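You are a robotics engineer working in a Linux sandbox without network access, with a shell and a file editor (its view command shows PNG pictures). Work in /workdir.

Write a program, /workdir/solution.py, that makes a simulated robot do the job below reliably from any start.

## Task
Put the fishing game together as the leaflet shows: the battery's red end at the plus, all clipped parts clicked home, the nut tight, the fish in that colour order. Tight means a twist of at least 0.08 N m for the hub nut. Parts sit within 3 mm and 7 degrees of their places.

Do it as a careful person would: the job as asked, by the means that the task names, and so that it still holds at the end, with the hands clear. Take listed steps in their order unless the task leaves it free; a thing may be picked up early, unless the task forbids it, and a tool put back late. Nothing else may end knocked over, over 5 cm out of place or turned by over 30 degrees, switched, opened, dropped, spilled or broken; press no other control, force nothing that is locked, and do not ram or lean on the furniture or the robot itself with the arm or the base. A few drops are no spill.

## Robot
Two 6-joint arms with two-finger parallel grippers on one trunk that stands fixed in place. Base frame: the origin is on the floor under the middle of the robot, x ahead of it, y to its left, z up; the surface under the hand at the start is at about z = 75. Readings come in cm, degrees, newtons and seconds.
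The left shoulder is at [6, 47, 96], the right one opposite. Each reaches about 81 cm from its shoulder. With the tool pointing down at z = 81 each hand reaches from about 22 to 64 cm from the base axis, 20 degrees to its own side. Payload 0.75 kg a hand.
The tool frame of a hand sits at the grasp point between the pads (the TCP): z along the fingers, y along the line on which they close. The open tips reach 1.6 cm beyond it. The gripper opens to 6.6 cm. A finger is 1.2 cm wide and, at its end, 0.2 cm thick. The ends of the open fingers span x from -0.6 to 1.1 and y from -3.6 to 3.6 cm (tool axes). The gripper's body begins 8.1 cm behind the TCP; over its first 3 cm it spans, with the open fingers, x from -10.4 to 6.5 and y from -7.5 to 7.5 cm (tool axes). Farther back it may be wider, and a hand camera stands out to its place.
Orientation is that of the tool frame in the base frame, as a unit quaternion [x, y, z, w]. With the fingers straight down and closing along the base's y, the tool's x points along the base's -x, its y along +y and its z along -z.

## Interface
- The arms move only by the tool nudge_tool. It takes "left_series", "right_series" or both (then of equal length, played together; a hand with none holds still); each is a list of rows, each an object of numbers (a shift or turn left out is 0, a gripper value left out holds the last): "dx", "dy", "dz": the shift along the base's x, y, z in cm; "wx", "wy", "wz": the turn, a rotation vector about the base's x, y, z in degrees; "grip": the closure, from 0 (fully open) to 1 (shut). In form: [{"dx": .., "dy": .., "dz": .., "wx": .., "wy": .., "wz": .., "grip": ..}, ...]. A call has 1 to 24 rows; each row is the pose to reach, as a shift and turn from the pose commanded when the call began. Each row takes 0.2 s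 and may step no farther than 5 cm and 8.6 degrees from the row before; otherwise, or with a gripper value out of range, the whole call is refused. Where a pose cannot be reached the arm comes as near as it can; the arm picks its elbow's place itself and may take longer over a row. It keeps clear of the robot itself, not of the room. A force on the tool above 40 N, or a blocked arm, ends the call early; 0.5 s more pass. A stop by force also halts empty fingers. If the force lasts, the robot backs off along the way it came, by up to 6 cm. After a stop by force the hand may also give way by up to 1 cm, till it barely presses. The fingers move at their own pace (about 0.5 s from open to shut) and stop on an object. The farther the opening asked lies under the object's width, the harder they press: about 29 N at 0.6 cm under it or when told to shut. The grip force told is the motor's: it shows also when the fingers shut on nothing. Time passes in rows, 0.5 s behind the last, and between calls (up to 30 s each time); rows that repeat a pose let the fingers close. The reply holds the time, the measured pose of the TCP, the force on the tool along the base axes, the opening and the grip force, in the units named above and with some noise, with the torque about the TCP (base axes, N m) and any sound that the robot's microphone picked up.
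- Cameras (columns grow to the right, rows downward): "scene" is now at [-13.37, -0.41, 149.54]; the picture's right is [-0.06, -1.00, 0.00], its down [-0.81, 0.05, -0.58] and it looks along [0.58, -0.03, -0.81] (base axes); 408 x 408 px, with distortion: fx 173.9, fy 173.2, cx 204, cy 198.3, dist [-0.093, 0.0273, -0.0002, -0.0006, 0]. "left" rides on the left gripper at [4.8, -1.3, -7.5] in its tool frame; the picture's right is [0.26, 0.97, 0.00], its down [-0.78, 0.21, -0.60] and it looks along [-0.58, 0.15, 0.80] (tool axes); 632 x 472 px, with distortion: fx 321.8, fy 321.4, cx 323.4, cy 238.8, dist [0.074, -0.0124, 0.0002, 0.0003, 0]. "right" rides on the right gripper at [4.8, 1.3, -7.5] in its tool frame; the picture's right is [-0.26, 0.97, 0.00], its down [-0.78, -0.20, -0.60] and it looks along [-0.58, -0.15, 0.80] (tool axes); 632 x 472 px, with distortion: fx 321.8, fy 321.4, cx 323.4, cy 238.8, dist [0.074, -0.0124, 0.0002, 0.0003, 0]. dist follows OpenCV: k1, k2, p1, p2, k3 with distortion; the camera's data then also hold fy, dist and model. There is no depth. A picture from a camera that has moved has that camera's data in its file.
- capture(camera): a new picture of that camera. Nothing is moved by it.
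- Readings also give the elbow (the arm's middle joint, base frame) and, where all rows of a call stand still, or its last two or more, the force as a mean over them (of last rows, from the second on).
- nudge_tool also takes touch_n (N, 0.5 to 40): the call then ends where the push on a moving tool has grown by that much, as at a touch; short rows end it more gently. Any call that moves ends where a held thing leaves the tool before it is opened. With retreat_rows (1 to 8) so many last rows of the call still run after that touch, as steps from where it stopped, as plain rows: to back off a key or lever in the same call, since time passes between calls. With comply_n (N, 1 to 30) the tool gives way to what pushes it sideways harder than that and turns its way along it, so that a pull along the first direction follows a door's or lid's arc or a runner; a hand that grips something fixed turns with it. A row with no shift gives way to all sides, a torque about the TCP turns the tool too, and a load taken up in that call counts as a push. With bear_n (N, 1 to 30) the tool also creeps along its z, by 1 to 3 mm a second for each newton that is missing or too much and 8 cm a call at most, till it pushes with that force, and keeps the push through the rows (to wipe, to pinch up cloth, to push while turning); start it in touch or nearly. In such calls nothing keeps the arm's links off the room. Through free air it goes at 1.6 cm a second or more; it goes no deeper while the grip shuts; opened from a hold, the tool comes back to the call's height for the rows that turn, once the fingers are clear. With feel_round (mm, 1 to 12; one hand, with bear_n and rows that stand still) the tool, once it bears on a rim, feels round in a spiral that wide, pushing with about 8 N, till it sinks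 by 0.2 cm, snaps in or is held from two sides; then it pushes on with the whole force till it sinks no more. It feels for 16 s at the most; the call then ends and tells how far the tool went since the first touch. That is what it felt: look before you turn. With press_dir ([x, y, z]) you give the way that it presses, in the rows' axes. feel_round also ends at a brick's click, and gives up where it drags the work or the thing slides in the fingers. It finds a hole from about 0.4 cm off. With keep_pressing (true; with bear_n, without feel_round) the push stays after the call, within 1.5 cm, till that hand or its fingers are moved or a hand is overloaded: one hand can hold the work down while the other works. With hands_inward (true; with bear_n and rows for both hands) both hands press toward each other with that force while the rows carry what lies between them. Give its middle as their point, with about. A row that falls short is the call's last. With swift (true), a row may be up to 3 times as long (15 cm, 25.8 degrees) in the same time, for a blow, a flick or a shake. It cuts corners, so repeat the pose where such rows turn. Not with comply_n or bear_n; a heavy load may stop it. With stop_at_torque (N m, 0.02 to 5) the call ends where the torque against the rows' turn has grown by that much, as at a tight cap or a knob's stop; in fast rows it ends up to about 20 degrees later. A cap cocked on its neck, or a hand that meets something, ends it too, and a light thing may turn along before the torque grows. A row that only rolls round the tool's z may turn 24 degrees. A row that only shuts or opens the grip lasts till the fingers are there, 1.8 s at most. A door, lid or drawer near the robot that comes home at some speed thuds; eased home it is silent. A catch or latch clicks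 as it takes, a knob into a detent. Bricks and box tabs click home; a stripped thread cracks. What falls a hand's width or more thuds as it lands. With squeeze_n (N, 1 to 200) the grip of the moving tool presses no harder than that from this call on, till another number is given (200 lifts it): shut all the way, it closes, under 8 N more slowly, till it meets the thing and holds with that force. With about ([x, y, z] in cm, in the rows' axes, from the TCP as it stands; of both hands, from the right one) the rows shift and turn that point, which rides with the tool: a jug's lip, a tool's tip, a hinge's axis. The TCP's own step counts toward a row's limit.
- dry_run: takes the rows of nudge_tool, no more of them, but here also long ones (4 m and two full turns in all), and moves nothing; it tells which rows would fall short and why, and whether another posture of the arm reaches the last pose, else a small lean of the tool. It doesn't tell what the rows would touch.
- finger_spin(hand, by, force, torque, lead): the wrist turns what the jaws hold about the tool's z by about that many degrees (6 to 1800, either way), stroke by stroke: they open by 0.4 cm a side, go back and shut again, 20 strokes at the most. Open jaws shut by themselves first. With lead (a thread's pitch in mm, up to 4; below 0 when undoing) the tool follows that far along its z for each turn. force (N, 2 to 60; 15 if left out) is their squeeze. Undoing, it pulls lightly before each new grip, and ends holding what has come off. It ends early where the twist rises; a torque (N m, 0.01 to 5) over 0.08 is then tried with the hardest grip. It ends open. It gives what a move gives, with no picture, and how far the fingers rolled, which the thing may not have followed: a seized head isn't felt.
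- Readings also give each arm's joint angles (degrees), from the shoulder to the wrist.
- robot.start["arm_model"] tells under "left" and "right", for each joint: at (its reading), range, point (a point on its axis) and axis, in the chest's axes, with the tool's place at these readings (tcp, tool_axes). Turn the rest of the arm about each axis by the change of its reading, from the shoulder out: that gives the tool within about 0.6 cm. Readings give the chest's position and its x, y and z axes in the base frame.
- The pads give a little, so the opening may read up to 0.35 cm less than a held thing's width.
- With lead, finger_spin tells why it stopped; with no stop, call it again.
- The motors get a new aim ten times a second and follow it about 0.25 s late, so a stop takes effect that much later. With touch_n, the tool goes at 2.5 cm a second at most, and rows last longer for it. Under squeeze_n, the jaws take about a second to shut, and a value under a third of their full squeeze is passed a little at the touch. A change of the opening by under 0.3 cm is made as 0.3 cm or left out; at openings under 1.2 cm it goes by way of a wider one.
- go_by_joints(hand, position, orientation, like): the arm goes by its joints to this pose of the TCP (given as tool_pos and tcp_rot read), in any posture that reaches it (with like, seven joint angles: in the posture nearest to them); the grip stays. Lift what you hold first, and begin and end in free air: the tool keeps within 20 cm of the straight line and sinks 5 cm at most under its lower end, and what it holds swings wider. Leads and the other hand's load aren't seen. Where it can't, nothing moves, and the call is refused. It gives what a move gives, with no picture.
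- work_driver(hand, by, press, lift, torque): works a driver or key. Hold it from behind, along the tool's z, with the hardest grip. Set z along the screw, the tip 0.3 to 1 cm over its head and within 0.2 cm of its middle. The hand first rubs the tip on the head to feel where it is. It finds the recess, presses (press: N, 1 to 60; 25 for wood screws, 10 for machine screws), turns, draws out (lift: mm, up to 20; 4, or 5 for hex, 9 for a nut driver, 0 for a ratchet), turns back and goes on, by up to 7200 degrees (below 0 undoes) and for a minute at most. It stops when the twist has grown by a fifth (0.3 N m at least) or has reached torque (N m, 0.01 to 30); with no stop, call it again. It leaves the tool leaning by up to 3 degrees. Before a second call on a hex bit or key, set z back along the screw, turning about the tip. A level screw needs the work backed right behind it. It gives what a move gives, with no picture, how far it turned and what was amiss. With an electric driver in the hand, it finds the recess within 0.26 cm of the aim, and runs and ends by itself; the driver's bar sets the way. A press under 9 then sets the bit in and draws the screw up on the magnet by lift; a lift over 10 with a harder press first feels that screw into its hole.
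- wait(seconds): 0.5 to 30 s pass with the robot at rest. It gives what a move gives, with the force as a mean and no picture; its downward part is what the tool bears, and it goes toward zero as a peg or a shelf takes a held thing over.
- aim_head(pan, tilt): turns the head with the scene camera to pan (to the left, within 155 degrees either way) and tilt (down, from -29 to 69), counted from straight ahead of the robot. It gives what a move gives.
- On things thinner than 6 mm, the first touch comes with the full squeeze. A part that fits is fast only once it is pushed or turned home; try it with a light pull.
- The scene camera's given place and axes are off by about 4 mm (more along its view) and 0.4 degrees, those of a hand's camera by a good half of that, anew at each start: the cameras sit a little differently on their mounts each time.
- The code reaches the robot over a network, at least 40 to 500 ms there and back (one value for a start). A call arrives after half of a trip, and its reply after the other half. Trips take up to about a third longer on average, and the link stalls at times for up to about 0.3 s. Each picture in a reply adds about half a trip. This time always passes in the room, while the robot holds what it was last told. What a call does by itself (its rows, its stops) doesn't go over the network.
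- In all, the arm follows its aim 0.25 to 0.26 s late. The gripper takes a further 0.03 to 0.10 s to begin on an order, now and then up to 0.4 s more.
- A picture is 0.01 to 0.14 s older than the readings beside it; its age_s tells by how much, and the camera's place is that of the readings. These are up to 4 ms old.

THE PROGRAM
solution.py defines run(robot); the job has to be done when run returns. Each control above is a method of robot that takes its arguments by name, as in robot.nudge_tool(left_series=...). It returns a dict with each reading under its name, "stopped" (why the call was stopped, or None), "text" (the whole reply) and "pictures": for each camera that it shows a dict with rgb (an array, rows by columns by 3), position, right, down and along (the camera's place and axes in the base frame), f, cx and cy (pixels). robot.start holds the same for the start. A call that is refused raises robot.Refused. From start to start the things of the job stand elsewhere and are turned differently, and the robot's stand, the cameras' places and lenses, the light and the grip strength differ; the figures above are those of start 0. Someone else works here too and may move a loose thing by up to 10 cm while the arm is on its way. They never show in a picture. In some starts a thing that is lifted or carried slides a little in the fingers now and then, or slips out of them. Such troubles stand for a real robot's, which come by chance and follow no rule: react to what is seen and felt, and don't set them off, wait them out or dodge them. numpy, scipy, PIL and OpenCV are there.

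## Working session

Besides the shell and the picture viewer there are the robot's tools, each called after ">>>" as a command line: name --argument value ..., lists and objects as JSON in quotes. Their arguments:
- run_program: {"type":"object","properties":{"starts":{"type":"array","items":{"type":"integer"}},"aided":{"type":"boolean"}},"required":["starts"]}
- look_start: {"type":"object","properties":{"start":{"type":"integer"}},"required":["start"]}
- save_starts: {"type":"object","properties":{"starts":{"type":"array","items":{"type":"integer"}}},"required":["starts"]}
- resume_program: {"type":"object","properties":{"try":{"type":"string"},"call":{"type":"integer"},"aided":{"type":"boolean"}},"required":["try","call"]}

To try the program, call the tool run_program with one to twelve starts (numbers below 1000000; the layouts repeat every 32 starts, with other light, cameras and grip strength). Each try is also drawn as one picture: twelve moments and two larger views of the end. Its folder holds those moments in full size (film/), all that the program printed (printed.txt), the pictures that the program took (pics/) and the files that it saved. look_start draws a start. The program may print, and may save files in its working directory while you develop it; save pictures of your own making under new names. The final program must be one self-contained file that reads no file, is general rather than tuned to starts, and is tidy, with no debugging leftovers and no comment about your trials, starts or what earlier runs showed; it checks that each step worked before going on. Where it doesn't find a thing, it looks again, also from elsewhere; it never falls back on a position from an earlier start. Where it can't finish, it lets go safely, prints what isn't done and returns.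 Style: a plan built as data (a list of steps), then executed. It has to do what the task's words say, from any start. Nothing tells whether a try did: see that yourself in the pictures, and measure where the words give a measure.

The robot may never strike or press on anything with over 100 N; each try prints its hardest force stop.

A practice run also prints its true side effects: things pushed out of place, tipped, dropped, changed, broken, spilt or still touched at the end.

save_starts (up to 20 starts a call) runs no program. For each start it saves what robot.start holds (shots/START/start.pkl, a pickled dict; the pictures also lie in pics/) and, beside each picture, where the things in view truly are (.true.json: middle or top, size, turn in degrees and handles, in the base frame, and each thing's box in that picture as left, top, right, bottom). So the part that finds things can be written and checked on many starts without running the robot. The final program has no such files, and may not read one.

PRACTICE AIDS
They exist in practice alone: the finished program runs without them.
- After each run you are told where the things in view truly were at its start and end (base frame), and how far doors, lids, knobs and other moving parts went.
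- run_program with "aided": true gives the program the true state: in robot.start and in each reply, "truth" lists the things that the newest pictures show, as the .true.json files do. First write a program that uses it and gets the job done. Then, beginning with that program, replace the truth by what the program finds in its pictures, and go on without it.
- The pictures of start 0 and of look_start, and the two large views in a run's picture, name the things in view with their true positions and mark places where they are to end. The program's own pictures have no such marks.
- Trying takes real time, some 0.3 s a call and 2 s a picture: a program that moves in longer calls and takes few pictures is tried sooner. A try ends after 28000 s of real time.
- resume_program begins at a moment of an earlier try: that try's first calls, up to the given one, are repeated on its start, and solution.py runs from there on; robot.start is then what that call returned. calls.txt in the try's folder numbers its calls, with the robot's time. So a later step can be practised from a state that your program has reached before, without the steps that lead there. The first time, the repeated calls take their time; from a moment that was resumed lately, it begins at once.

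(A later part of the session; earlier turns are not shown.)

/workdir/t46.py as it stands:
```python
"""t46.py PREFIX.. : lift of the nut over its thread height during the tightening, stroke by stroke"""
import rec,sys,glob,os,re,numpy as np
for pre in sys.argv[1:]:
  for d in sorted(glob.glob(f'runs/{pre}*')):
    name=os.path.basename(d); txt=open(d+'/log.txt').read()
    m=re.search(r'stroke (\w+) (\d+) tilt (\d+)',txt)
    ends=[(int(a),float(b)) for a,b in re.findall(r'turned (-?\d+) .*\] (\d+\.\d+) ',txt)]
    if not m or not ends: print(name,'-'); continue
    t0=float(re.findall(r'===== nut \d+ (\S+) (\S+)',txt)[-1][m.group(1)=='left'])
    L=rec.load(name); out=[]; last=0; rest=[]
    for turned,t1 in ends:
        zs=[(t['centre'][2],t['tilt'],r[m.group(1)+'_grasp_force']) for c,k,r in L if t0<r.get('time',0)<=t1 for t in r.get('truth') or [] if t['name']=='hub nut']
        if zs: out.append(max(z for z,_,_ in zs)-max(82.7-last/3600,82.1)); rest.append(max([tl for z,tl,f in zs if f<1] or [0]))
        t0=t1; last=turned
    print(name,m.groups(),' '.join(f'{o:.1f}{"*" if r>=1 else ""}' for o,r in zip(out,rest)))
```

>>> run_program --starts '[72,115,117,98,99,100,103,106,108,111]' --aided true

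```text
start 72: the program ran to its end; ended at 1284 s after 771 calls; force stops 0; side effects: none; picture: runs/036_start72/film.png
truly, at the start (base frame, cm): pond turntable middle [55.3, 30.5, 77.8], turned -90.0 degrees; yellow fish middle [53.5, -14.0, 78.1], turned -90.0 degrees; red fish middle [48.9, -24.5, 78.1], turned 156.0 degrees; white fish middle [53.5, -19.6, 78.1], turned -90.0 degrees; red fish middle [62.3, -14.0, 78.1], turned -90.0 degrees; game battery middle [41.3, 30.0, 77.6], turned -90.0 degrees; geared motor middle [37.8, -3.4, 77.5], turned -98.0 degrees; drive cog middle [46.2, 41.8, 75.6], turned 172.0 degrees; motor housing middle [52.8, -32.3, 76.7], turned -165.0 degrees; hub nut middle [36.6, 21.2, 77.1], turned 27.0 degrees; fishing rod middle [41.3, -20.0, 77.5], turned -90.0 degrees; fishing rod middle [37.7, -20.0, 77.5], turned -90.0 degrees; game base middle [51.3, 5.0, 79.5], turned -90.0 degrees; fishing game job board middle [50.5, 5.0, 76.3], turned -90.0 degrees
truly, at the end (base frame, cm): pond turntable middle [51.3, 8.9, 80.0], turned -90.0 degrees; red fish middle [56.5, 11.8, 80.6], turned -73.0 degrees; yellow fish middle [53.3, 14.5, 80.6], turned -85.0 degrees; white fish middle [47.5, 4.3, 80.6], turned -96.0 degrees; red fish middle [51.3, 2.8, 80.6], turned -79.0 degrees; yellow fish middle [55.1, 4.3, 80.6], turned 90.0 degrees; white fish middle [57.3, 7.8, 80.6], turned 125.0 degrees; red fish middle [46.1, 11.8, 80.6], turned -109.0 degrees; yellow fish middle [45.4, 7.7, 80.6], turned 54.0 degrees; white fish middle [49.2, 14.5, 80.6], turned -126.0 degrees; geared motor middle [51.3, -1.8, 78.4], turned -91.0 degrees; drive cog middle [51.3, -0.3, 79.4], turned -135.0 degrees;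 motor housing middle [51.3, -3.7, 79.4], turned -90.0 degrees; hub nut middle [51.3, 8.8, 82.1], turned 77.0 degrees; fishing rod middle [42.1, 4.0, 79.6], turned -90.0 degrees; fishing rod middle [60.5, 4.0, 79.6], turned -90.0 degrees
truly, parts that move: test button slides from 0 (shut) to 3 (open) mm: -0 at the start, -0 to -0 on the way, -0 at the end; rear wheels turns from 0 (shut) to 360 (open) degrees: 0 at the start, 0 to 0 on the way, 0 at the end
The fishing game is put together.

start 115: the program ran to its end; ended at 1215 s after 732 calls; force stops 0; side effects: none; picture: runs/036_start115/film.png
truly, at the start (base frame, cm): pond turntable middle [50.3, 25.5, 77.8], turned -90.0 degrees; red fish middle [52.9, -24.6, 78.1], turned -90.0 degrees; yellow fish middle [48.5, -19.0, 78.1], turned -90.0 degrees; white fish middle [57.3, -24.6, 78.1], turned -90.0 degrees; red fish middle [48.5, -30.2, 78.1], turned -90.0 degrees; yellow fish middle [52.9, -30.2, 78.1], turned -90.0 degrees; white fish middle [48.5, -24.6, 78.1], turned -90.0 degrees; red fish middle [57.3, -19.0, 78.1], turned -90.0 degrees; yellow fish middle [61.5, -31.7, 76.7], turned 109.0 degrees; white fish middle [52.9, -19.0, 78.1], turned -90.0 degrees; game battery middle [36.3, 25.0, 77.6], turned -90.0 degrees; geared motor middle [31.4, -2.3, 77.5], turned 138.0 degrees; drive cog middle [37.8, 28.3, 77.0], turned -12.0 degrees; motor housing middle [42.5, -29.0, 77.4], turned -90.0 degrees; hub nut middle [31.6, 16.2, 77.1], turned 127.0 degrees; fishing rod middle [36.3, -25.0, 77.5], turned -90.0 degrees
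truly, at the end (base frame, cm): pond turntable middle [46.2, 3.8, 80.0], turned -91.0 degrees; red fish middle [51.5, 6.7, 80.6], turned -61.0 degrees; yellow fish middle [48.3, 9.5, 80.6], turned -68.0 degrees; white fish middle [42.3, -0.8, 80.6], turned 67.0 degrees; red fish middle [46.3, -2.1, 80.6], turned -138.0 degrees; yellow fish middle [50.1, -0.8, 80.6], turned -123.0 degrees; white fish middle [44.3, 9.6, 80.6], turned -173.0 degrees; red fish middle [41.1, 6.8, 80.6], turned -162.0 degrees; yellow fish middle [40.4, 2.9, 80.6], turned -88.0 degrees; white fish middle [52.1, 2.7, 80.6], turned -24.0 degrees; geared motor middle [46.3, -6.8, 78.5], turned -90.0 degrees; drive cog middle [46.3, -5.3, 79.5], turned 60.0 degrees; motor housing middle [46.3, -8.7, 79.4], turned -90.0 degrees; hub nut middle [46.3, 3.8, 82.1], turned 75.0 degrees; fishing rod middle [37.1, -1.0, 79.6], turned -90.0 degrees; fishing rod middle [55.5, -0.9, 79.6], turned -90.0 degrees
The fishing game is put together.

start 117: the program ran to its end; ended at 1655 s after 821 calls; force stops 1, the hardest at 45 N; side effects: none; picture: runs/036_start117/film.png
truly, at the start (base frame, cm): pond turntable middle [50.3, 25.5, 77.8], turned -90.0 degrees; red fish middle [52.9, -24.6, 78.1], turned -90.0 degrees; yellow fish middle [46.4, -16.8, 78.1], turned 152.0 degrees; white fish middle [57.3, -24.6, 78.1], turned -90.0 degrees; red fish middle [48.5, -30.2, 78.1], turned -90.0 degrees; yellow fish middle [52.9, -30.2, 78.1], turned -90.0 degrees; white fish middle [48.5, -24.6, 78.1], turned -90.0 degrees; red fish middle [57.3, -19.0, 78.1], turned -90.0 degrees; yellow fish middle [63.8, -33.0, 76.7], turned 60.0 degrees; white fish middle [52.9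, -19.0, 78.1], turned -90.0 degrees; game battery middle [36.3, 25.0, 77.6], turned -90.0 degrees; geared motor middle [33.0, -12.3, 77.5], turned 79.0 degrees; drive cog middle [31.9, 31.9, 77.0], turned -142.0 degrees; motor housing middle [42.5, -29.0, 77.4], turned -90.0 degrees; hub nut middle [32.4, 17.5, 77.1], turned 123.0 degrees; fishing rod middle [36.3, -25.0, 77.5], turned -90.0 degrees
truly, at the end (base frame, cm): pond turntable middle [46.2, 3.9, 80.0], turned -90.0 degrees; red fish middle [46.2, -2.0, 80.6], turned -67.0 degrees; yellow fish middle [50.2, -0.7, 80.6], turned -88.0 degrees; white fish middle [42.3, -0.7, 80.6], turned 168.0 degrees; red fish middle [51.5, 6.9, 80.6], turned 167.0 degrees; yellow fish middle [48.3, 9.5, 80.6], turned -179.0 degrees; white fish middle [52.1, 2.9, 80.6], turned -147.0 degrees; red fish middle [41.0, 6.9, 80.6], turned -105.0 degrees; yellow fish middle [40.4, 2.8, 80.6], turned 94.0 degrees; white fish middle [44.2, 9.5, 80.6], turned -112.0 degrees; geared motor middle [46.2, -6.7, 78.4], turned -90.0 degrees; motor housing middle [46.2, -8.7, 79.4], turned -90.0 degrees; hub nut middle [46.2, 3.9, 82.1], turned 130.0 degrees; fishing rod middle [37.0, -0.9, 79.6], turned -90.0 degrees; fishing rod middle [55.4, -0.9, 79.6], turned -90.0 degrees
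the right arm stopped in row 11 (right hand): the force on the tool passed its limit at 45 N (the readings are from after the stop); the commanded pose is now the measured one; trying again
the cog is not where it should be; trying again
the fingers have not got the cog; trying again
The fishing game is put together.

start 98: the program ran to its end; ended at 1356 s after 847 calls; force stops 1, the hardest at 41 N; side effects: none; picture: runs/036_start98/film.png
truly, at the start (base frame, cm): pond turntable middle [55.3, 20.5, 77.8], turned -90.0 degrees; red fish middle [57.9, -29.6, 78.1], turned -90.0 degrees; yellow fish middle [53.5, -24.0, 78.1], turned -90.0 degrees; white fish middle [62.3, -29.6, 78.1], turned -90.0 degrees; red fish middle [53.5, -35.2, 78.1], turned -90.0 degrees; yellow fish middle [57.9, -35.2, 78.1], turned -90.0 degrees; white fish middle [53.5, -29.6, 78.1], turned -90.0 degrees; red fish middle [68.0, -24.3, 76.2], turned -98.0 degrees; yellow fish middle [68.2, -38.8, 76.7], turned -179.0 degrees; white fish middle [57.9, -24.0, 78.1], turned -90.0 degrees; game battery middle [41.3, 20.0, 77.6], turned -90.0 degrees; geared motor middle [38.0, -16.5, 77.5], turned 65.0 degrees; drive cog middle [40.2, 35.7, 75.6], turned 23.0 degrees; motor housing middle [47.5, -34.0, 77.4], turned -90.0 degrees; hub nut middle [43.3, 13.4, 77.1], turned -150.0 degrees; fishing rod middle [41.3, -30.0, 77.5], turned -90.0 degrees
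truly, at the end (base frame, cm): pond turntable middle [51.3, -1.2, 80.0], turned -91.0 degrees; red fish middle [56.5, 1.7, 80.6], turned 145.0 degrees; yellow fish middle [53.5, 4.4, 80.6], turned 29.0 degrees; white fish middle [47.4, -5.7, 80.6], turned -73.0 degrees; red fish middle [51.3, -7.1, 80.6], turned 153.0 degrees; yellow fish middle [55.2, -5.8, 80.6], turned -169.0 degrees; white fish middle [57.3, -2.2, 80.6], turned -116.0 degrees; red fish middle [46.3, 1.9, 80.6], turned -59.0 degrees; yellow fish middle [45.4, -2.1, 80.6], turned -139.0 degrees; white fish middle [49.3, 4.5, 80.6], turned -160.0 degrees; motor housing middle [51.3, -13.8, 79.4], turned -90.0 degrees; hub nut middle [51.3, -1.2, 82.1], turned -127.0 degrees; fishing rod middle [60.5, -6.1, 79.6], turned -90.0 degrees; fishing rod middle [42.1, -6.0, 79.6], turned -90.0 degrees
the right arm stopped in row 11 (right hand): the force on the tool passed its limit at 41 N (the readings are from after the stop); the commanded pose is now the measured one; trying again
The fishing game is put together.

start 99: the program ran to its end; ended at 527 s after 279 calls; force stops 0; side effects: none; picture: runs/036_start99/film.png
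truly, at the start (base frame, cm): pond turntable middle [60.3, 15.5, 77.8], turned -90.0 degrees; red fish middle [62.9, -34.6, 78.1], turned -90.0 degrees; yellow fish middle [53.2, -26.9, 78.1], turned -23.0 degrees; white fish middle [67.3, -34.6, 78.1], turned -90.0 degrees; red fish middle [58.5, -40.2, 78.1], turned -90.0 degrees; yellow fish middle [62.9, -40.2, 78.1], turned -90.0 degrees; white fish middle [58.5, -34.6, 78.1], turned -90.0 degrees; red fish middle [67.3, -29.0, 78.1], turned -90.0 degrees; yellow fish middle [68.9, -43.1, 78.1], turned 29.0 degrees; white fish middle [62.9, -29.0, 78.1], turned -90.0 degrees; game battery middle [46.3, 15.0, 77.6], turned -90.0 degrees; geared motor middle [42.3, -22.6, 77.5], turned -155.0 degrees; drive cog middle [45.0, 24.6, 77.0], turned -6.0 degrees; motor housing middle [52.5, -39.0, 77.4], turned -90.0 degrees; hub nut middle [42.5, 5.8, 77.1], turned -139.0 degrees; fishing rod middle [46.3, -35.0, 77.5], turned -90.0 degrees
truly, at the end (base frame, cm): pond turntable middle [60.3, 15.5, 77.8], turned -90.0 degrees; red fish middle [62.9, -34.6, 78.1], turned -90.0 degrees; yellow fish middle [53.2, -26.9, 78.1], turned -23.0 degrees; white fish middle [67.3, -34.6, 78.1], turned -90.0 degrees; red fish middle [58.5, -40.2, 78.1], turned -90.0 degrees; yellow fish middle [62.9, -40.2, 78.1], turned -90.0 degrees; white fish middle [58.5, -34.6, 78.1], turned -90.0 degrees; yellow fish middle [68.9, -43.1, 78.1], turned 29.0 degrees; white fish middle [62.9, -29.0, 78.1], turned -90.0 degrees; game battery middle [56.3, -21.0, 78.1], turned -91.0 degrees; geared motor middle [55.3, -17.1, 78.7], turned -92.0 degrees; drive cog middle [45.0, 24.6, 77.0], turned -6.0 degrees; motor housing middle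 [52.5, -39.0, 77.4], turned -90.0 degrees; hub nut middle [42.5, 5.8, 77.1], turned -139.0 degrees; fishing rod middle [46.3, -35.0, 77.5], turned -90.0 degrees; fishing rod middle [42.7, -35.0, 77.5], turned -90.0 degrees
the motor does not sit at its place; trying again
no grip gets the motor to its place; trying again
no grip gets the motor to its place; trying again
no grip gets the motor to its place; trying again
no grip gets the motor to its place; trying again
no grip gets the motor to its place; trying again
no grip gets the motor to its place; trying again
Stopped: the motor could not be fitted. Not done: motor (clip_in), cog (clip_in), housing (clip_in), turntable (set_in), nut (set_in), nut (tighten), red fish (set_in), yellow fish (set_in), white fish (set_in), red fish (set_in), yellow fish (set_in), white fish (set_in), red fish (set_in), yellow fish (set_in), white fish (set_in), rod (clip_in), rod (clip_in)

start 100: the program ran to its end; ended at 1301 s after 785 calls; force stops 0; side effects: none; picture: runs/036_start100/film.png
truly, at the start (base frame, cm): pond turntable middle [55.3, 25.5, 77.8], turned -90.0 degrees; red fish middle [57.9, -24.6, 78.1], turned -90.0 degrees; yellow fish middle [53.5, -19.0, 78.1], turned -90.0 degrees; red fish middle [53.5, -30.2, 78.1], turned -90.0 degrees; yellow fish middle [57.8, -33.9, 78.1], turned -121.0 degrees; white fish middle [53.5, -24.6, 78.1], turned -90.0 degrees; yellow fish middle [68.2, -33.6, 76.7], turned 110.0 degrees; white fish middle [57.9, -19.0, 78.1], turned -90.0 degrees; game battery middle [41.3, 25.0, 77.6], turned -90.0 degrees; geared motor middle [47.2, -20.1, 77.5], turned 6.0 degrees; motor housing middle [47.5, -29.0, 77.4], turned -90.0 degrees; hub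 nut middle [35.0, 15.6, 76.1], turned -150.0 degrees; fishing rod middle [41.3, -25.0, 77.5], turned -90.0 degrees; fishing rod middle [37.7, -25.0, 77.5], turned -90.0 degrees; game base middle [51.3, 0.0, 79.5], turned -90.0 degrees; fishing game job board middle [50.5, 0.0, 76.3], turned -90.0 degrees
truly, at the end (base frame, cm): pond turntable middle [51.3, 3.8, 80.0], turned -90.0 degrees; red fish middle [51.4, -2.2, 80.6], turned -151.0 degrees; yellow fish middle [53.4, 9.4, 80.6], turned 49.0 degrees; white fish middle [47.5, -0.8, 80.6], turned -92.0 degrees; red fish middle [56.5, 6.9, 80.6], turned -6.0 degrees; yellow fish middle [55.3, -0.7, 80.6], turned -155.0 degrees; white fish middle [57.3, 2.7, 80.6], turned 91.0 degrees; red fish middle [46.1, 6.7, 80.6], turned -131.0 degrees; yellow fish middle [45.4, 2.6, 80.6], turned 124.0 degrees; white fish middle [49.3, 9.4, 80.6], turned -156.0 degrees; geared motor middle [51.3, -6.8, 78.4], turned -91.0 degrees; drive cog middle [51.3, -5.4, 79.4], turned 1.0 degrees; motor housing middle [51.3, -8.8, 79.4], turned -90.0 degrees; hub nut middle [51.3, 3.8, 82.1], turned 26.0 degrees; fishing rod middle [60.5, -1.0, 79.6], turned -90.0 degrees; fishing rod middle [42.1, -1.0, 79.6], turned -90.0 degrees
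truly, parts that move: drive stick turns from 0 (shut) to 25 (open) degrees: -0 at the start, -0 to -0 on the way, -0 at the end
the yellow fish is not where it should be; trying again
The fishing game is put together.

start 103: the program ran to its end; ended at 1433 s after 808 calls; force stops 0; side effects: none; picture: runs/036_start103/film.png
truly, at the start (base frame, cm): pond turntable middle [55.3, 25.5, 77.8], turned -90.0 degrees; red fish middle [57.9, -24.6, 78.1], turned -90.0 degrees; yellow fish middle [53.0, -16.5, 78.1], turned 70.0 degrees; white fish middle [62.3, -24.6, 78.1], turned -90.0 degrees; red fish middle [53.5, -30.2, 78.1], turned -90.0 degrees; yellow fish middle [57.9, -30.2, 78.1], turned -90.0 degrees; white fish middle [46.0, -20.6, 78.1], turned -170.0 degrees; red fish middle [62.3, -19.0, 78.1], turned -90.0 degrees; yellow fish middle [67.8, -31.1, 76.2], turned -83.0 degrees; white fish middle [57.5, -16.4, 78.1], turned -5.0 degrees; game battery middle [41.3, 25.0, 77.6], turned -90.0 degrees; geared motor middle [49.7, -37.8, 77.0], turned 104.0 degrees; drive cog middle [40.5, 38.8, 75.6], turned -154.0 degrees; motor housing middle [47.5, -29.0, 77.4], turned -90.0 degrees; hub nut middle [38.6, 21.0, 77.1], turned -179.0 degrees; fishing rod middle [41.3, -25.0, 77.5], turned -90.0 degrees
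truly, at the end (base frame, cm): pond turntable middle [51.6, 4.2, 80.0], turned -90.0 degrees; red fish middle [56.8, 7.2, 80.6], turned 88.0 degrees; yellow fish middle [55.3, -0.4, 80.6], turned 55.0 degrees; white fish middle [47.8, -0.4, 80.6], turned -86.0 degrees; red fish middle [51.6, -1.7, 80.6], turned -60.0 degrees; yellow fish middle [53.5, 9.8, 80.6], turned -99.0 degrees; white fish middle [57.5, 3.1, 80.6], turned -92.0 degrees; red fish middle [46.4, 7.1, 80.6], turned -118.0 degrees; yellow fish middle [45.7, 3.1, 80.6], turned -167.0 degrees; white fish middle [49.6, 9.8, 80.6], turned 49.0 degrees; geared motor middle [51.6, -6.5, 78.4], turned -90.0 degrees; drive cog middle [51.6, -5.0, 79.4], turned -119.0 degrees; motor housing middle [51.6, -8.4, 79.4], turned -90.0 degrees; hub nut middle [51.6, 4.1, 82.1], turned -103.0 degrees; fishing rod middle [42.4, -0.7, 79.6], turned -90.0 degrees; fishing rod middle [60.8, -0.6, 79.6], turned -90.0 degrees
truly, parts that move: drive stick turns from 0 (shut) to 25 (open) degrees: -0 at the start, -0 to -0 on the way, -0 at the end
The fishing game is put together.

start 106: the program ran to its end; ended at 1200 s after 653 calls; force stops 0; side effects: none; picture: runs/036_start106/film.png
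truly, at the start (base frame, cm): pond turntable middle [40.3, 20.5, 77.8], turned -90.0 degrees; red fish middle [42.9, -29.6, 78.1], turned -90.0 degrees; yellow fish middle [38.5, -24.0, 78.1], turned -90.0 degrees; white fish middle [47.3, -29.6, 78.1], turned -90.0 degrees; red fish middle [38.5, -35.2, 78.1], turned -90.0 degrees; yellow fish middle [42.9, -35.2, 78.1], turned -90.0 degrees; white fish middle [38.5, -29.6, 78.1], turned -90.0 degrees; red fish middle [47.3, -24.0, 78.1], turned -90.0 degrees; yellow fish middle [55.8, -37.2, 76.7], turned 167.0 degrees; white fish middle [42.9, -24.0, 78.1], turned -90.0 degrees; game battery middle [26.3, 20.0, 77.6], turned -90.0 degrees; geared motor middle [43.5, -43.8, 76.3], turned 178.0 degrees; drive cog middle [22.6, 27.7, 77.0], turned -131.0 degrees; motor housing middle [32.5, -34.0, 77.4], turned -90.0 degrees; hub nut middle [28.6, 12.6, 77.1], turned -125.0 degrees; fishing rod middle [26.3, -30.0, 77.5], turned -90.0 degrees
truly, at the end (base frame, cm): pond turntable middle [36.2, -1.3, 80.0], turned -92.0 degrees; red fish middle [41.6, 1.5, 80.6], turned -56.0 degrees; yellow fish middle [38.4, 4.2, 80.6], turned 33.0 degrees; white fish middle [32.1, -5.8, 80.6], turned -152.0 degrees; red fish middle [36.1, -7.3, 80.6], turned 76.0 degrees; yellow fish middle [40.0, -6.1, 80.6], turned 170.0 degrees; white fish middle [34.4, 4.5, 80.6], turned 104.0 degrees; red fish middle [31.2, 1.8, 80.6], turned -35.0 degrees; yellow fish middle [30.2, -2.1, 80.6], turned 13.0 degrees; white fish middle [42.0, -2.5, 80.6], turned -178.0 degrees; geared motor middle [36.3, -11.9, 78.4], turned -91.0 degrees; drive cog middle [36.3, -10.4, 79.4], turned -7.0 degrees; motor housing middle [36.3, -13.8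, 79.4], turned -90.0 degrees; hub nut middle [36.3, -1.3, 82.1], turned 178.0 degrees; fishing rod middle [45.5, -6.1, 79.6], turned -90.0 degrees; fishing rod middle [27.1, -6.1, 79.6], turned -90.0 degrees
the left arm stopped in row 6 (left hand): the held thing left the tool; the commanded pose is now the measured one; trying again
The fishing game is put together.

start 108: the program ran to its end; ended at 1248 s after 665 calls; force stops 0; side effects: none; picture: runs/036_start108/film.png
truly, at the start (base frame, cm): pond turntable middle [45.3, 20.5, 77.8], turned -90.0 degrees; red fish middle [47.9, -29.6, 78.1], turned -90.0 degrees; yellow fish middle [43.5, -24.0, 78.1], turned -90.0 degrees; white fish middle [52.3, -29.6, 78.1], turned -90.0 degrees; red fish middle [43.5, -35.2, 78.1], turned -90.0 degrees; yellow fish middle [47.9, -35.2, 78.1], turned -90.0 degrees; white fish middle [43.5, -29.6, 78.1], turned -90.0 degrees; red fish middle [52.3, -24.0, 78.1], turned -90.0 degrees; yellow fish middle [56.7, -38.3, 76.7], turned -134.0 degrees; white fish middle [47.9, -24.0, 78.1], turned -90.0 degrees; game battery middle [31.3, 20.0, 77.6], turned -90.0 degrees; geared motor middle [37.7, -24.0, 77.7], turned -90.0 degrees; drive cog middle [38.7, 32.4, 75.6], turned 168.0 degrees; motor housing middle [37.5, -34.0, 77.4], turned -90.0 degrees; hub nut middle [25.0, 18.1, 76.2], turned -24.0 degrees; fishing rod middle [31.3, -30.0, 77.5], turned -90.0 degrees
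truly, at the end (base frame, cm): pond turntable middle [41.3, -1.3, 80.0], turned -91.0 degrees; red fish middle [36.1, 1.8, 80.6], turned -85.0 degrees; yellow fish middle [43.4, 4.3, 80.6], turned -57.0 degrees; white fish middle [39.4, 4.5, 80.6], turned 39.0 degrees; red fish middle [41.2, -7.3, 80.6], turned -98.0 degrees; yellow fish middle [35.4, -2.2, 80.6], turned 68.0 degrees; white fish middle [37.3, -5.8, 80.6], turned -58.0 degrees; red fish middle [46.5, 1.6, 80.6], turned 108.0 degrees; yellow fish middle [45.0, -6.0, 80.6], turned 171.0 degrees; white fish middle [47.2, -2.4, 80.6], turned 7.0 degrees; motor housing middle [41.3, -13.8, 79.4], turned -90.0 degrees; hub nut middle [41.3, -1.2, 82.1], turned 165.0 degrees; fishing rod middle [50.5, -6.0, 79.6], turned -90.0 degrees; fishing rod middle [32.1, -6.1, 79.6], turned -90.0 degrees
The fishing game is put together.

start 111: the program ran to its end; ended at 1239 s after 686 calls; force stops 0; side effects: none; picture: runs/036_start111/film.png
truly, at the start (base frame, cm): pond turntable middle [45.3, 15.5, 77.8], turned -90.0 degrees; red fish middle [47.9, -34.6, 78.1], turned -90.0 degrees; yellow fish middle [43.5, -29.0, 78.1], turned -90.0 degrees; white fish middle [52.3, -34.6, 78.1], turned -90.0 degrees; red fish middle [43.5, -40.2, 78.1], turned -90.0 degrees; yellow fish middle [47.9, -40.2, 78.1], turned -90.0 degrees; white fish middle [43.5, -34.6, 78.1], turned -90.0 degrees; red fish middle [52.3, -29.0, 78.1], turned -90.0 degrees; yellow fish middle [64.2, -41.0, 76.2], turned -61.0 degrees; white fish middle [47.9, -29.0, 78.1], turned -90.0 degrees; game battery middle [31.3, 15.0, 77.6], turned -90.0 degrees; geared motor middle [46.7, -48.6, 76.3], turned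 172.0 degrees; drive cog middle [34.2, 24.7, 77.0], turned 112.0 degrees; motor housing middle [37.5, -39.0, 77.4], turned -90.0 degrees; hub nut middle [31.8, 11.7, 77.1], turned 86.0 degrees; fishing rod middle [31.3, -35.0, 77.5], turned -90.0 degrees
truly, at the end (base frame, cm): pond turntable middle [41.3, -6.2, 80.0], turned -91.0 degrees; red fish middle [36.2, -3.1, 80.6], turned -37.0 degrees; yellow fish middle [43.4, -0.6, 80.6], turned 69.0 degrees; white fish middle [37.4, -10.8, 80.6], turned -129.0 degrees; red fish middle [41.3, -12.2, 80.6], turned 65.0 degrees; yellow fish middle [45.1, -10.9, 80.6], turned -173.0 degrees; white fish middle [47.3, -7.3, 80.6], turned 10.0 degrees; red fish middle [46.5, -3.4, 80.6], turned -29.0 degrees; yellow fish middle [35.5, -7.1, 80.6], turned -124.0 degrees; white fish middle [39.4, -0.5, 80.6], turned -121.0 degrees; geared motor middle [41.3, -16.8, 78.4], turned -91.0 degrees; drive cog middle [41.3, -15.3, 79.4], turned 55.0 degrees; motor housing middle [41.3, -18.8, 79.4], turned -90.0 degrees; hub nut middle [41.3, -6.2, 82.1], turned 142.0 degrees; fishing rod middle [50.5, -11.0, 79.6], turned -90.0 degrees; fishing rod middle [32.1, -11.0, 79.6], turned -90.0 degrees
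the white fish does not go in; trying again
The fishing game is put together.
```

```bash
cd /workdir; cut -c1-260 runs/036_start99/log.txt | head -70; python3 t46.py 036
```

```text
r 0.83; r 0.84; r 0.75; r 0.82; r 0.61; r 0.82; r 0.81; r 0.82; r 0.8; r 0.89; r 0.0; r 0.55; r 0.0; r 0.0; r 0.64; l 0.69; l 0.66; l 0.76; l 0.89; l 0.84; l 0.83; l 0.69; l 0.89; l 0.88; l 0.81; l 0.61; l 0.76; l 0.59; l 0.0; l 0.43; closer nut [-13.8  15.8  
closer cog [-11.3  34.6   2. ] 0.56 3 [('cog', [-11.3, 34.6, 2.0], 0.64)]
closer motor [-14.  -12.6   2.5] 0.4 3 [('motor', [-14.0, -12.6, 2.5], 0.54)]
  stock nut [-13.77  15.74   2.07] 1 0.73
  stock cog [-11.31  34.55   2.  ] 1 0.64
  stock motor [-14.01 -12.6    2.5 ] 91 0.54
  missing []
===== battery 0 191.0 180.7
leg battery left cost 0.1 4.9 tilt 9 (array([-13. ,  11. ,   2.1]), array([0., 1., 0.]))
  refit battery 0.63 0.63 0.83 [ 0.01 -0.02  0.01] [-9.97 24.93  2.64] 0 #9 true [-10.0, 25.0, 2.6] t0
  at part [ 0.02  0.11 -0.04] width 1.29
  in hand 0.55 0.7 [-0.02 -0.02 -0.32  0.13  2.11  0.22] base 0.23 [ 0.02 -0.07] [-13.16  10.83   4.61] #10 true [-13.2, 10.9, 4.5] t3
  refit battery 0.63 0.64 0.89 [-0.01  0.03 -0.01] [-12.91  10.87   2.09] 2 #11 true [-12.9, 10.9, 2.1] t0
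leg battery right cost 0.2 0.4 tilt 12 None
  refit battery 0.62 0.61 0.92 [ 0.01  0.09 -0.02] [-12.89  10.96   2.07] 1 #12 true [-12.9, 10.9, 2.1] t0
  at part [0.   0.01 0.02] width 1.29
  in hand 0.44 0.44 [-0.   -0.01 -0.03 -0.22 -0.44 -0.77] base 0.49 [-0.   -0.01] [ -0.04 -11.37   4.84] #13 true [-0.2, -11.4, 4.9] t12
  TAP [0. 0.] rim 0.1 (0.13 -0.02 0.03) [-7.4, -5.3, 5.6]
===== motor 0 249.8 224.2
leg motor right cost 3.4 7.1 tilt 41 (array([ -6. , -10. ,   4.8]), array([0., 0., 1.]))
  refit motor 0.52 0.52 0.91 [ 0.    0.08 -0.03] [-14.01 -12.52   2.46] 0 #14 true [-14.0, -12.6, 2.5] t90
  at part [0.02 0.08 0.05] width 3.89
  in hand 0.34 0.34 [-0.03 -0.02  0.02 -1.71 -0.55 -1.28] base 0.57 [-0.03  0.05] [ -6.04 -10.16   7.22] #15 true [-6.2, -10.1, 7.2] t2
  refit motor 0.41 0.42 0.87 [-0.01  0.01 -0.05] [ -5.89 -10.     4.76] 3 #16 true [-6.0, -9.9, 4.7] t0
leg motor right cost 0.1 0.2 tilt 9 None
  refit motor 0.67 0.67 0.94 [-0.09  0.07 -0.01] [-5.97 -9.94  4.75] 2 #17 true [-6.0, -9.9, 4.7] t0
  at part [-0.02 -0.05 -0.09] width 2.1
  in hand 0.43 0.41 [-0.23 -0.01 -0.02  0.75 -2.77 -0.5 ] base 0.55 [-0.01 -0.02] [-0.18 -6.79  5.37] #18 true [-0.3, -6.6, 5.4] t2
  TAP [0. 0.] rim 0.33 (0.34 0.02 1.18) (0.36 0.02 1.17) (0.34 0.02 1.19) (0.34 0.02 1.19) (0.28 0.00 1.17) (0.27 0.01 1.17) (-0.41 -0.08 0.40) [-3.2, -2.4, 6.3]
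  in hand 0.41 0.46 [ 0.01 -0.01  0.02  0.43  0.01 -0.53] base 0.56 [0.04 0.04] [-0.15 -7.03  5.02] #19 true [-0.2, -6.8, 5.1] t3
  TAP [0. 0.] rim 0.33 (-0.01 0.01 0.21) [-11.7, -7.1, 8.0]
  PRESS 13 [-0.01 -0.03  0.13] False [-3.7, -4.2, 21.0]
  PRESS 21 [ 0.03 -0.03  0.1 ] False [-10.6, -6.7, 25.4]
  PRESS 28 [ 0.03 -0.06  0.11] False [1.2, -1.0, 22.9]
  in hand 0.44 0.52 [-0.25 -0.06  0.66 -0.26 -0.05  0.63] base 0.48 [-0.02  0.  ] [-0.15 -6.9   4.31] #20 true [-0.1, -6.6, 5.1] t5
  TAP [0.03 0.  ] rim 0.33 (0.13 -0.02 0.44) (0.18 -0.02 0.43) (0.03 0.00 0.39) (0.01 -0.01 0.42) (0.00 -0.01 0.40) (-0.03 -0.02 0.40) (-0.68 -0.04 -0.11) [-3.8, -1.0, 1.3]
  PRESS 13 [-0.8  -0.53 -0.25] False [-1.9, -0.1, 6.3]
  PRESS 21 [-0.98 -0.56 -0.38] False [1.9, 2.1, 13.3]
  PRESS 28 [-1.13 -0.97 -0.68] False [-3.9, -1.8, 19.5]
  refit motor 0.11 0.69 0.96 [-1.01 -0.39  0.15] [-1.01 -7.19  3.53] 2 #21 true [-1.0, -7.1, 3.7] t0
TROUBLE the motor does not sit at its place
closer motor [-1.  -7.1  3.6] 0.56 3 [('motor', [-1.0, -7.1, 3.7], 0.58)]
  stock nut [-13.77  15.74   2.07] 1 0.73
  stock cog [-11.31  34.55   2.  ] 1 0.64
  stock motor [-0.97 -7.14  3.71] 2 0.58
  missing []
===== motor 1 368.4 224.2
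TROUBLE no grip gets the motor to its place
closer motor [-1.  -7.1  3.6] 0.57 3 [('motor', [-1.0, -7.1, 3.7], 0.58)]
  stock nut [-13.77  15.74   2.07] 1 0.73
  stock cog [-11.31  34.55   2.  ] 1 0.64
  stock motor [-0.98 -7.13  3.72] 2 0.58
  missing []
===== motor 2 394.0 224.2
TROUBLE no grip gets the motor to its place
closer motor [-1.  -7.1  3.6] 0.56 3 [('motor', [-1.0, -7.1, 3.7], 0.58)]
  stock nut [-13.77  15.74   2.07] 1 0.73
  stock cog [-11.31  34.55   2.  ] 1 0.64
  stock motor [-0.97 -7.14  3.74] 2 0.58
  missing []
===== motor 3 419.3 224.2
TROUBLE no grip gets the motor to its place
closer motor [-1.  -7.1  3.6] 0.56 3 [('motor', [-1.0, -7.1, 3.7], 0.58)]
  stock nut [-13.77  15.74   2.07] 1 0.73
  stock cog [-11.31  34.55   2.  ] 1 0.64
  stock motor [-0.97 -7.14  3.73] 2 0.58
  missing []
===== motor 4 444.9 224.2
TROUBLE no grip gets the motor to its place
closer motor [-1.  -7.1  3.6] 0.57 3 [('motor', [-1.0, -7.1, 3.7], 0.58)]
036_start100 ('left', '120', '25') 0.0 0.0 -0.0 -0.0 0.0 -0.0 0.0 0.0 0.1 0.0 0.0 -0.0 0.0 0.0 -0.0 0.0 0.0 0.1 -0.0 -0.0 -0.0 0.0
036_start103 ('left', '120', '25') 0.0 0.0 -0.0 -0.0 0.0 -0.0 0.0 0.0 -0.0 0.0 0.0 -0.0 0.0 0.0 -0.0 0.0 0.0 -0.0 -0.0 -0.0 -0.0 0.0 0.0 0.0
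036_start106 ('right', '312', '0') 2.4* -0.0 -0.0 -0.0 0.0 0.0 0.0 -0.0 -0.0 -0.0 -0.0 0.0
036_start108 ('right', '312', '0') 2.1* -0.0 -0.0 -0.0 0.0 0.0 0.0 0.1 -0.0 -0.0 -0.0 0.0
036_start111 ('right', '312', '0') 2.6* -0.0 -0.0 -0.0 0.0 0.0 0.0 -0.0 -0.0 -0.0 -0.0 0.0 0.0
036_start115 ('left', '168', '15') 0.1 0.0 -0.0 0.0 -0.0 0.0 0.1 0.0 -0.0 0.0 -0.0 0.0 0.1 -0.0 -0.0 -0.0 0.0
036_start117 ('left', '168', '15') 0.0 0.0 -0.0 0.0 0.0 -0.0 -0.0 0.0 -0.0 0.0 -0.0 0.0 -0.0 0.0 -0.0 0.1 -0.0 -0.0 0.0
036_start72 ('left', '174', '15') 0.1 0.0 -0.0 0.0 -0.0 0.0 0.1 0.0 -0.0 0.0 -0.0 0.0 -0.0 -0.0 -0.0 -0.0 0.0
036_start98 ('right', '114', '35') 2.5* 0.0 -0.0 -0.0 0.0 -0.0 -0.0 0.0 0.1 -0.0 0.0 0.0 -0.0 0.0 0.0 -0.0 0.0 0.0 0.0 -0.0 0.1 -0.0 -0.0 0.0
036_start99 -
```

View /workdir/runs/036_start99/film.png

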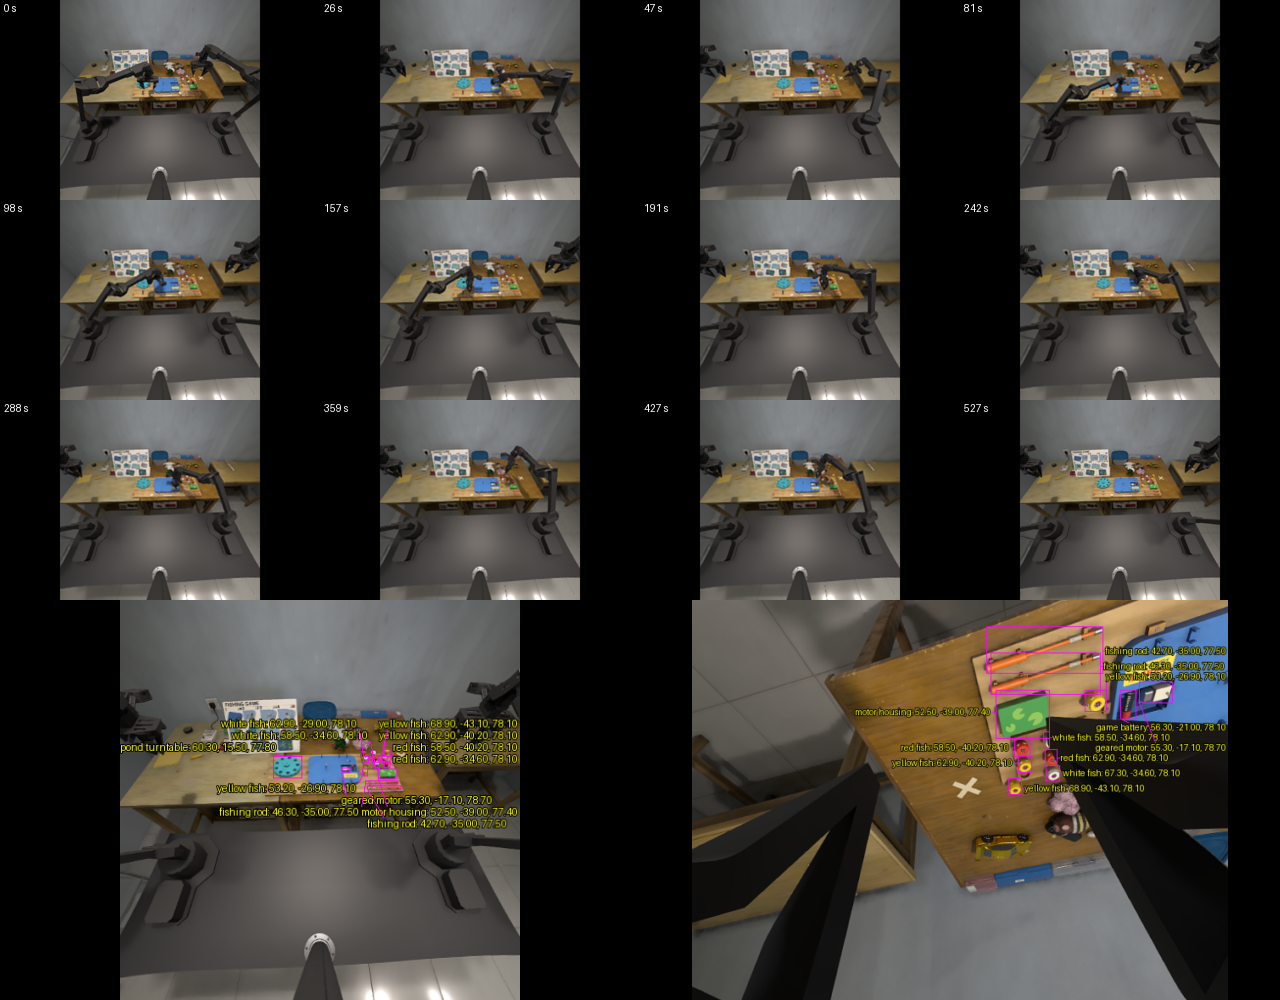

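```bash
cd /workdir && for s in 117 98 100 106 111; do echo "#### $s"; grep -n "TROUBLE" -B9 -A4 runs/036_start$s/log.txt | cut -c1-230; done
```

```text
#### 117
38-  TAP [-0.05  0.  ] rim 0.33 (0.02 0.02 0.50) (0.06 0.02 0.49) (0.05 0.00 0.51) (0.05 0.01 0.51) (0.05 -0.00 0.50) (-0.36 -0.03 0.47) [-8.0, -7.7, 4.9]
39-  in hand 0.48 0.45 [ 0.11  0.05  0.15  0.6  -5.6   1.17] base 0.57 [-0.    0.01] [ 0.03 -6.63  5.35] #23 true [0.1, -6.3, 5.8] t14
40-  TAP [-0.07  0.  ] rim 0.33 (0.12 -0.02 0.27) [2.8, 2.1, 5.6]
41-  PRESS 13 [0.1  0.03 0.16] False [-7.9, -6.4, 16.9]
42-  PRESS 21 [ 0.03 -0.04  0.15] False [7.3, 4.5, 18.2]
43-  PRESS 28 [ 0.05 -0.04  0.15] False [-5.2, -6.8, 32.4]
44-  refit motor 0.36 0.35 0.92 [ 0.07 -0.   -0.04] [ 0.07 -6.8   3.34] 1 #24 true [0.1, -6.5, 4.0] t23
45-  THUMB 13 [0.15 0.07 1.04] False [-4.4, -5.3, 31.6]
46-  STOP stopped in row 11 (right hand): the force on the tool passed its limit at 45 N (the readings are from after the stop); the commanded pose is now the measured one []
47:TROUBLE the right arm stopped in row 11 (right hand): the force on the tool passed its limit at 45 N (the readings are from after the stop); the commanded pose is now the measured one
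48-closer motor [ 0.8 -6.5  4. ] 0.55 3 [('motor', [0.8, -6.5, 4.0], 0.55)]
49-  stock nut [-13.87  17.49   2.16] 1 0.75
50-  stock cog [-14.39  31.91   2.08] 3 0.34
51-  stock motor [ 0.8  -6.52  4.02] 23 0.55
--
57-  at part [0.13 0.09 0.12] width 2.11
58-  in hand 0.64 0.66 [-0.04  0.01 -0.01 -1.96 -1.17 -0.41] base 0.58 [ 0.06 -0.02] [-0.11 -6.97  5.42] #29 true [-0.1, -6.9, 5.5] t1
59-  TAP [0. 0.] rim 0.33 (0.02 0.02 0.07) [-8.4, -10.3, 4.6]
60-  PRESS 13 [-0.    0.05  0.05] False [-3.4, -3.4, 7.7]
61-  PRESS 21 [-0.02  0.04  0.02] False [-4.9, -6.3, 15.8]
62-  PRESS 28 [ 0.01  0.   -0.08] True [4.6, 5.6, 34.4]
63-===== cog 0 506.2 250.9
64-leg cog left cost 1.1 3.1 tilt 18 None
65-  refit cog 0.05 0.06 0.0 [-0.23  0.02 -0.  ] [-14.62  31.92   2.08] 0 #30 true [-8.1, 29.2, 2.0] t0
66:TROUBLE the cog is not where it should be
67-closer cog [-8.  29.1  2. ] 0.65 3 [('cog', [-8.0, 29.1, 2.0], 0.63)]
68-  stock nut [-13.87  17.49   2.16] 1 0.75
69-  stock cog [-8.03 29.14  2.01] 1 0.63
70-  missing []
71-===== cog 1 511.4 544.3
72-leg cog left cost 1.7 2.7 tilt 29 None
73-  refit cog 0.67 0.67 0.65 [-0.01 -0.01 -0.01] [-8.04 29.12  2.  ] 0 #34 true [-8.1, 29.2, 2.0] t0
74-  at part [-0.22  0.04 -0.23] width 0.0
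75:TROUBLE the fingers have not got the cog
76-closer cog [-8.8 27.9  2. ] 0.65 3 [('cog', [-8.8, 28.0, 2.0], 0.62)]
77-  stock nut [-13.87  17.49   2.16] 1 0.75
78-  stock cog [-8.81 27.96  2.03] 1 0.62
79-  missing []
#### 98
35-  at part [ 0.   -0.12 -0.07] width 2.09
36-  in hand 0.41 0.47 [ -0.74   0.01   0.7   -3.08 -12.38  -1.19] base 0.55 [0.03 0.07] [-0.01 -7.56  4.95] #27 true [-0.1, -7.0, 5.6] t1
37-  TAP [0. 0.] rim 0.33 (0.02 0.03 0.21) [-7.7, -5.3, 5.6]
38-  PRESS 13 [0.15 0.11 0.2 ] False [2.0, -1.3, 18.1]
39-  PRESS 21 [ 0.2   0.01 -0.18] False [3.8, 1.5, 25.3]
40-  PRESS 28 [ 0.1  -0.03 -0.19] False [-2.9, -2.2, 20.0]
41-  refit motor 0.43 0.43 0.9 [ 0.15 -0.06 -0.01] [ 0.15 -6.86  3.37] 4 #28 true [0.1, -6.5, 4.0] t23
42-  THUMB 13 [ 0.36 -0.04  0.86] False [-7.0, -8.5, 31.8]
43-  STOP stopped in row 11 (right hand): the force on the tool passed its limit at 41 N (the readings are from after the stop); the commanded pose is now the measured one []
44:TROUBLE the right arm stopped in row 11 (right hand): the force on the tool passed its limit at 41 N (the readings are from after the stop); the commanded pose is now the measured one
45-closer motor [ 0.6 -6.3  4.1] 0.63 3 [('motor', [0.6, -6.3, 4.0], 0.6)]
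46-  stock nut [-8.02 18.48  2.03] 2 0.7
47-  stock cog [-11.2   40.79   0.65] 1 0.63
48-  stock red fish [ 16.76 -19.23   1.29] 89 0.41
#### 100
150-===== yellow fish 0 968.2 992.5
151-leg yellow fish right cost 0.0 4.3 tilt 1 (array([-13. ,  -3. ,   3.1]), array([0., 0., 1.]))
152-  refit yellow fish 0.67 0.67 0.85 [ 0.03 -0.01  0.02] [  2.25 -18.97   3.17] 1 #48 true [2.2, -19.0, 3.1] t0
153-  off part [-0.2  -0.12 -0.2 ] [-1.7, -0.6, 3.0]
154-  at part [0.05 0.08 0.01] width 2.42
155-  in hand 0.63 0.65 [ 0.03  0.01 -0.03 -0.19  0.35  0.1 ] base 0.67 [-0.01  0.04] [-13.06  -2.86   5.69] #49 true [-13.1, -2.9, 5.6] t1
156-  refit yellow fish 0.53 0.53 0.86 [-0.03 -0.05  0.03] [-12.94  -2.98   3.13] 0 #50 true [-13.0, -2.9, 3.1] t0
157-leg yellow fish left cost 0.1 0.2 tilt 10 None
158-  refit yellow fish 0.02 0.03 0.12 [-0.06  0.04  0.  ] [-13.    -2.95   3.14] 0 #51 true [-12.5, 0.1, 3.1] t0
159:TROUBLE the yellow fish is not where it should be
160-  missing []
161-===== yellow fish 1 1055.7 1045.5
162-leg yellow fish left cost 0.1 0.2 tilt 10 None
163-  refit yellow fish 0.64 0.64 0.89 [-0.08 -0.04  0.03] [-12.56   0.04   3.19] 0 #52 true [-12.5, 0.1, 3.1] t0
#### 106
23-  in hand 0.56 0.57 [ 0.01  0.02  0.02 -1.5   0.07 -0.47] base 0.56 [-0.03  0.01] [ 0.16 -6.79  5.57] #15 true [0.1, -6.8, 5.6] t1
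24-  TAP [0. 0.] rim 0.33 (0.18 -0.04 0.33) (0.18 -0.04 0.33) (0.15 -0.05 0.33) (-0.08 0.04 0.09) [-1.1, -1.8, 3.5]
25-  PRESS 13 [-0.07 -0.06  0.04] False [1.1, 1.5, 9.5]
26-  PRESS 21 [ 0.01 -0.02 -0.05] True [1.2, -0.2, 25.8]
27-===== cog 0 274.4 217.0
28-leg cog left cost 1.2 2.0 tilt 18 None
29-  refit cog 0.62 0.62 0.87 [-0.04 -0.02 -0.01] [-13.73  32.69   2.04] 0 #16 true [-13.7, 32.7, 2.0] t0
30-  at part [-0.07 -0.03 -0.  ] width 2.08
31-  STOP stopped in row 6 (left hand): the held thing left the tool; the commanded pose is now the measured one []
32:TROUBLE the left arm stopped in row 6 (left hand): the held thing left the tool; the commanded pose is now the measured one
33-closer cog [-10.2  28.8   2. ] 0.61 3 [('cog', [-10.2, 28.8, 2.0], 0.64)]
34-  stock nut [-7.69 17.6   2.14] 1 0.77
35-  stock cog [-10.19  28.85   2.03] 1 0.64
36-  missing []
#### 111
113-  in hand 0.45 0.54 [-0.2  -0.05  0.23  0.39 -3.21  0.41] base 0.65 [-0.01  0.03] [5.9 2.2 8.1] #41 true [5.5, 2.4, 8.3] t4
114-  turntable 0.63 [-0.04  3.79  4.95] -4.3
115-  TAP [ 0.   -0.05] rim 1.2 (-0.23 0.02 0.83) [-12.9, -11.5, 2.4]
116-  in hand 0.52 0.49 [-0.   -0.    0.01  0.09  0.11  0.06] base 0.66 [ 0.01 -0.01] [5.96 2.33 8.57] #42 true [5.6, 2.5, 8.9] t7
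117-  turntable 0.61 [-0.02  3.77  4.94] -1.5
118-  TAP [ 0.   -0.05] rim 1.2 (0.03 -0.03 0.82) [-3.5, -3.9, 3.2]
119-  in hand 0.52 0.48 [-0.01  0.    0.01 -0.21  0.04  0.1 ] base 0.67 [-0.02  0.01] [5.9  2.56 8.55] #43 true [5.5, 2.7, 8.9] t7
120-  turntable 0.59 [-0.03  3.79  4.93] 0.5
121-  TAP [-0.02 -0.05] rim 1.2 (-0.17 -0.04 0.80) [-12.3, -10.8, 3.6]
122:TROUBLE the white fish does not go in
123-  in hand 0.46 0.46 [ 0.02  0.01 -0.02  0.23 -0.14  0.06] base 0.67 [ 0.01 -0.  ] [-6.09 -4.82  7.51] #44 true [-6.4, -4.7, 7.8] t7
124-  refit white fish 0.61 0.61 0.89 [-0.45  0.17  0.02] [-6.4  -4.83  5.12] 1 #45 true [-6.5, -4.9, 5.1] t0
125-===== white fish 1 947.2 454.5
126-leg white fish right cost 0.0 0.0 tilt 1 None
```

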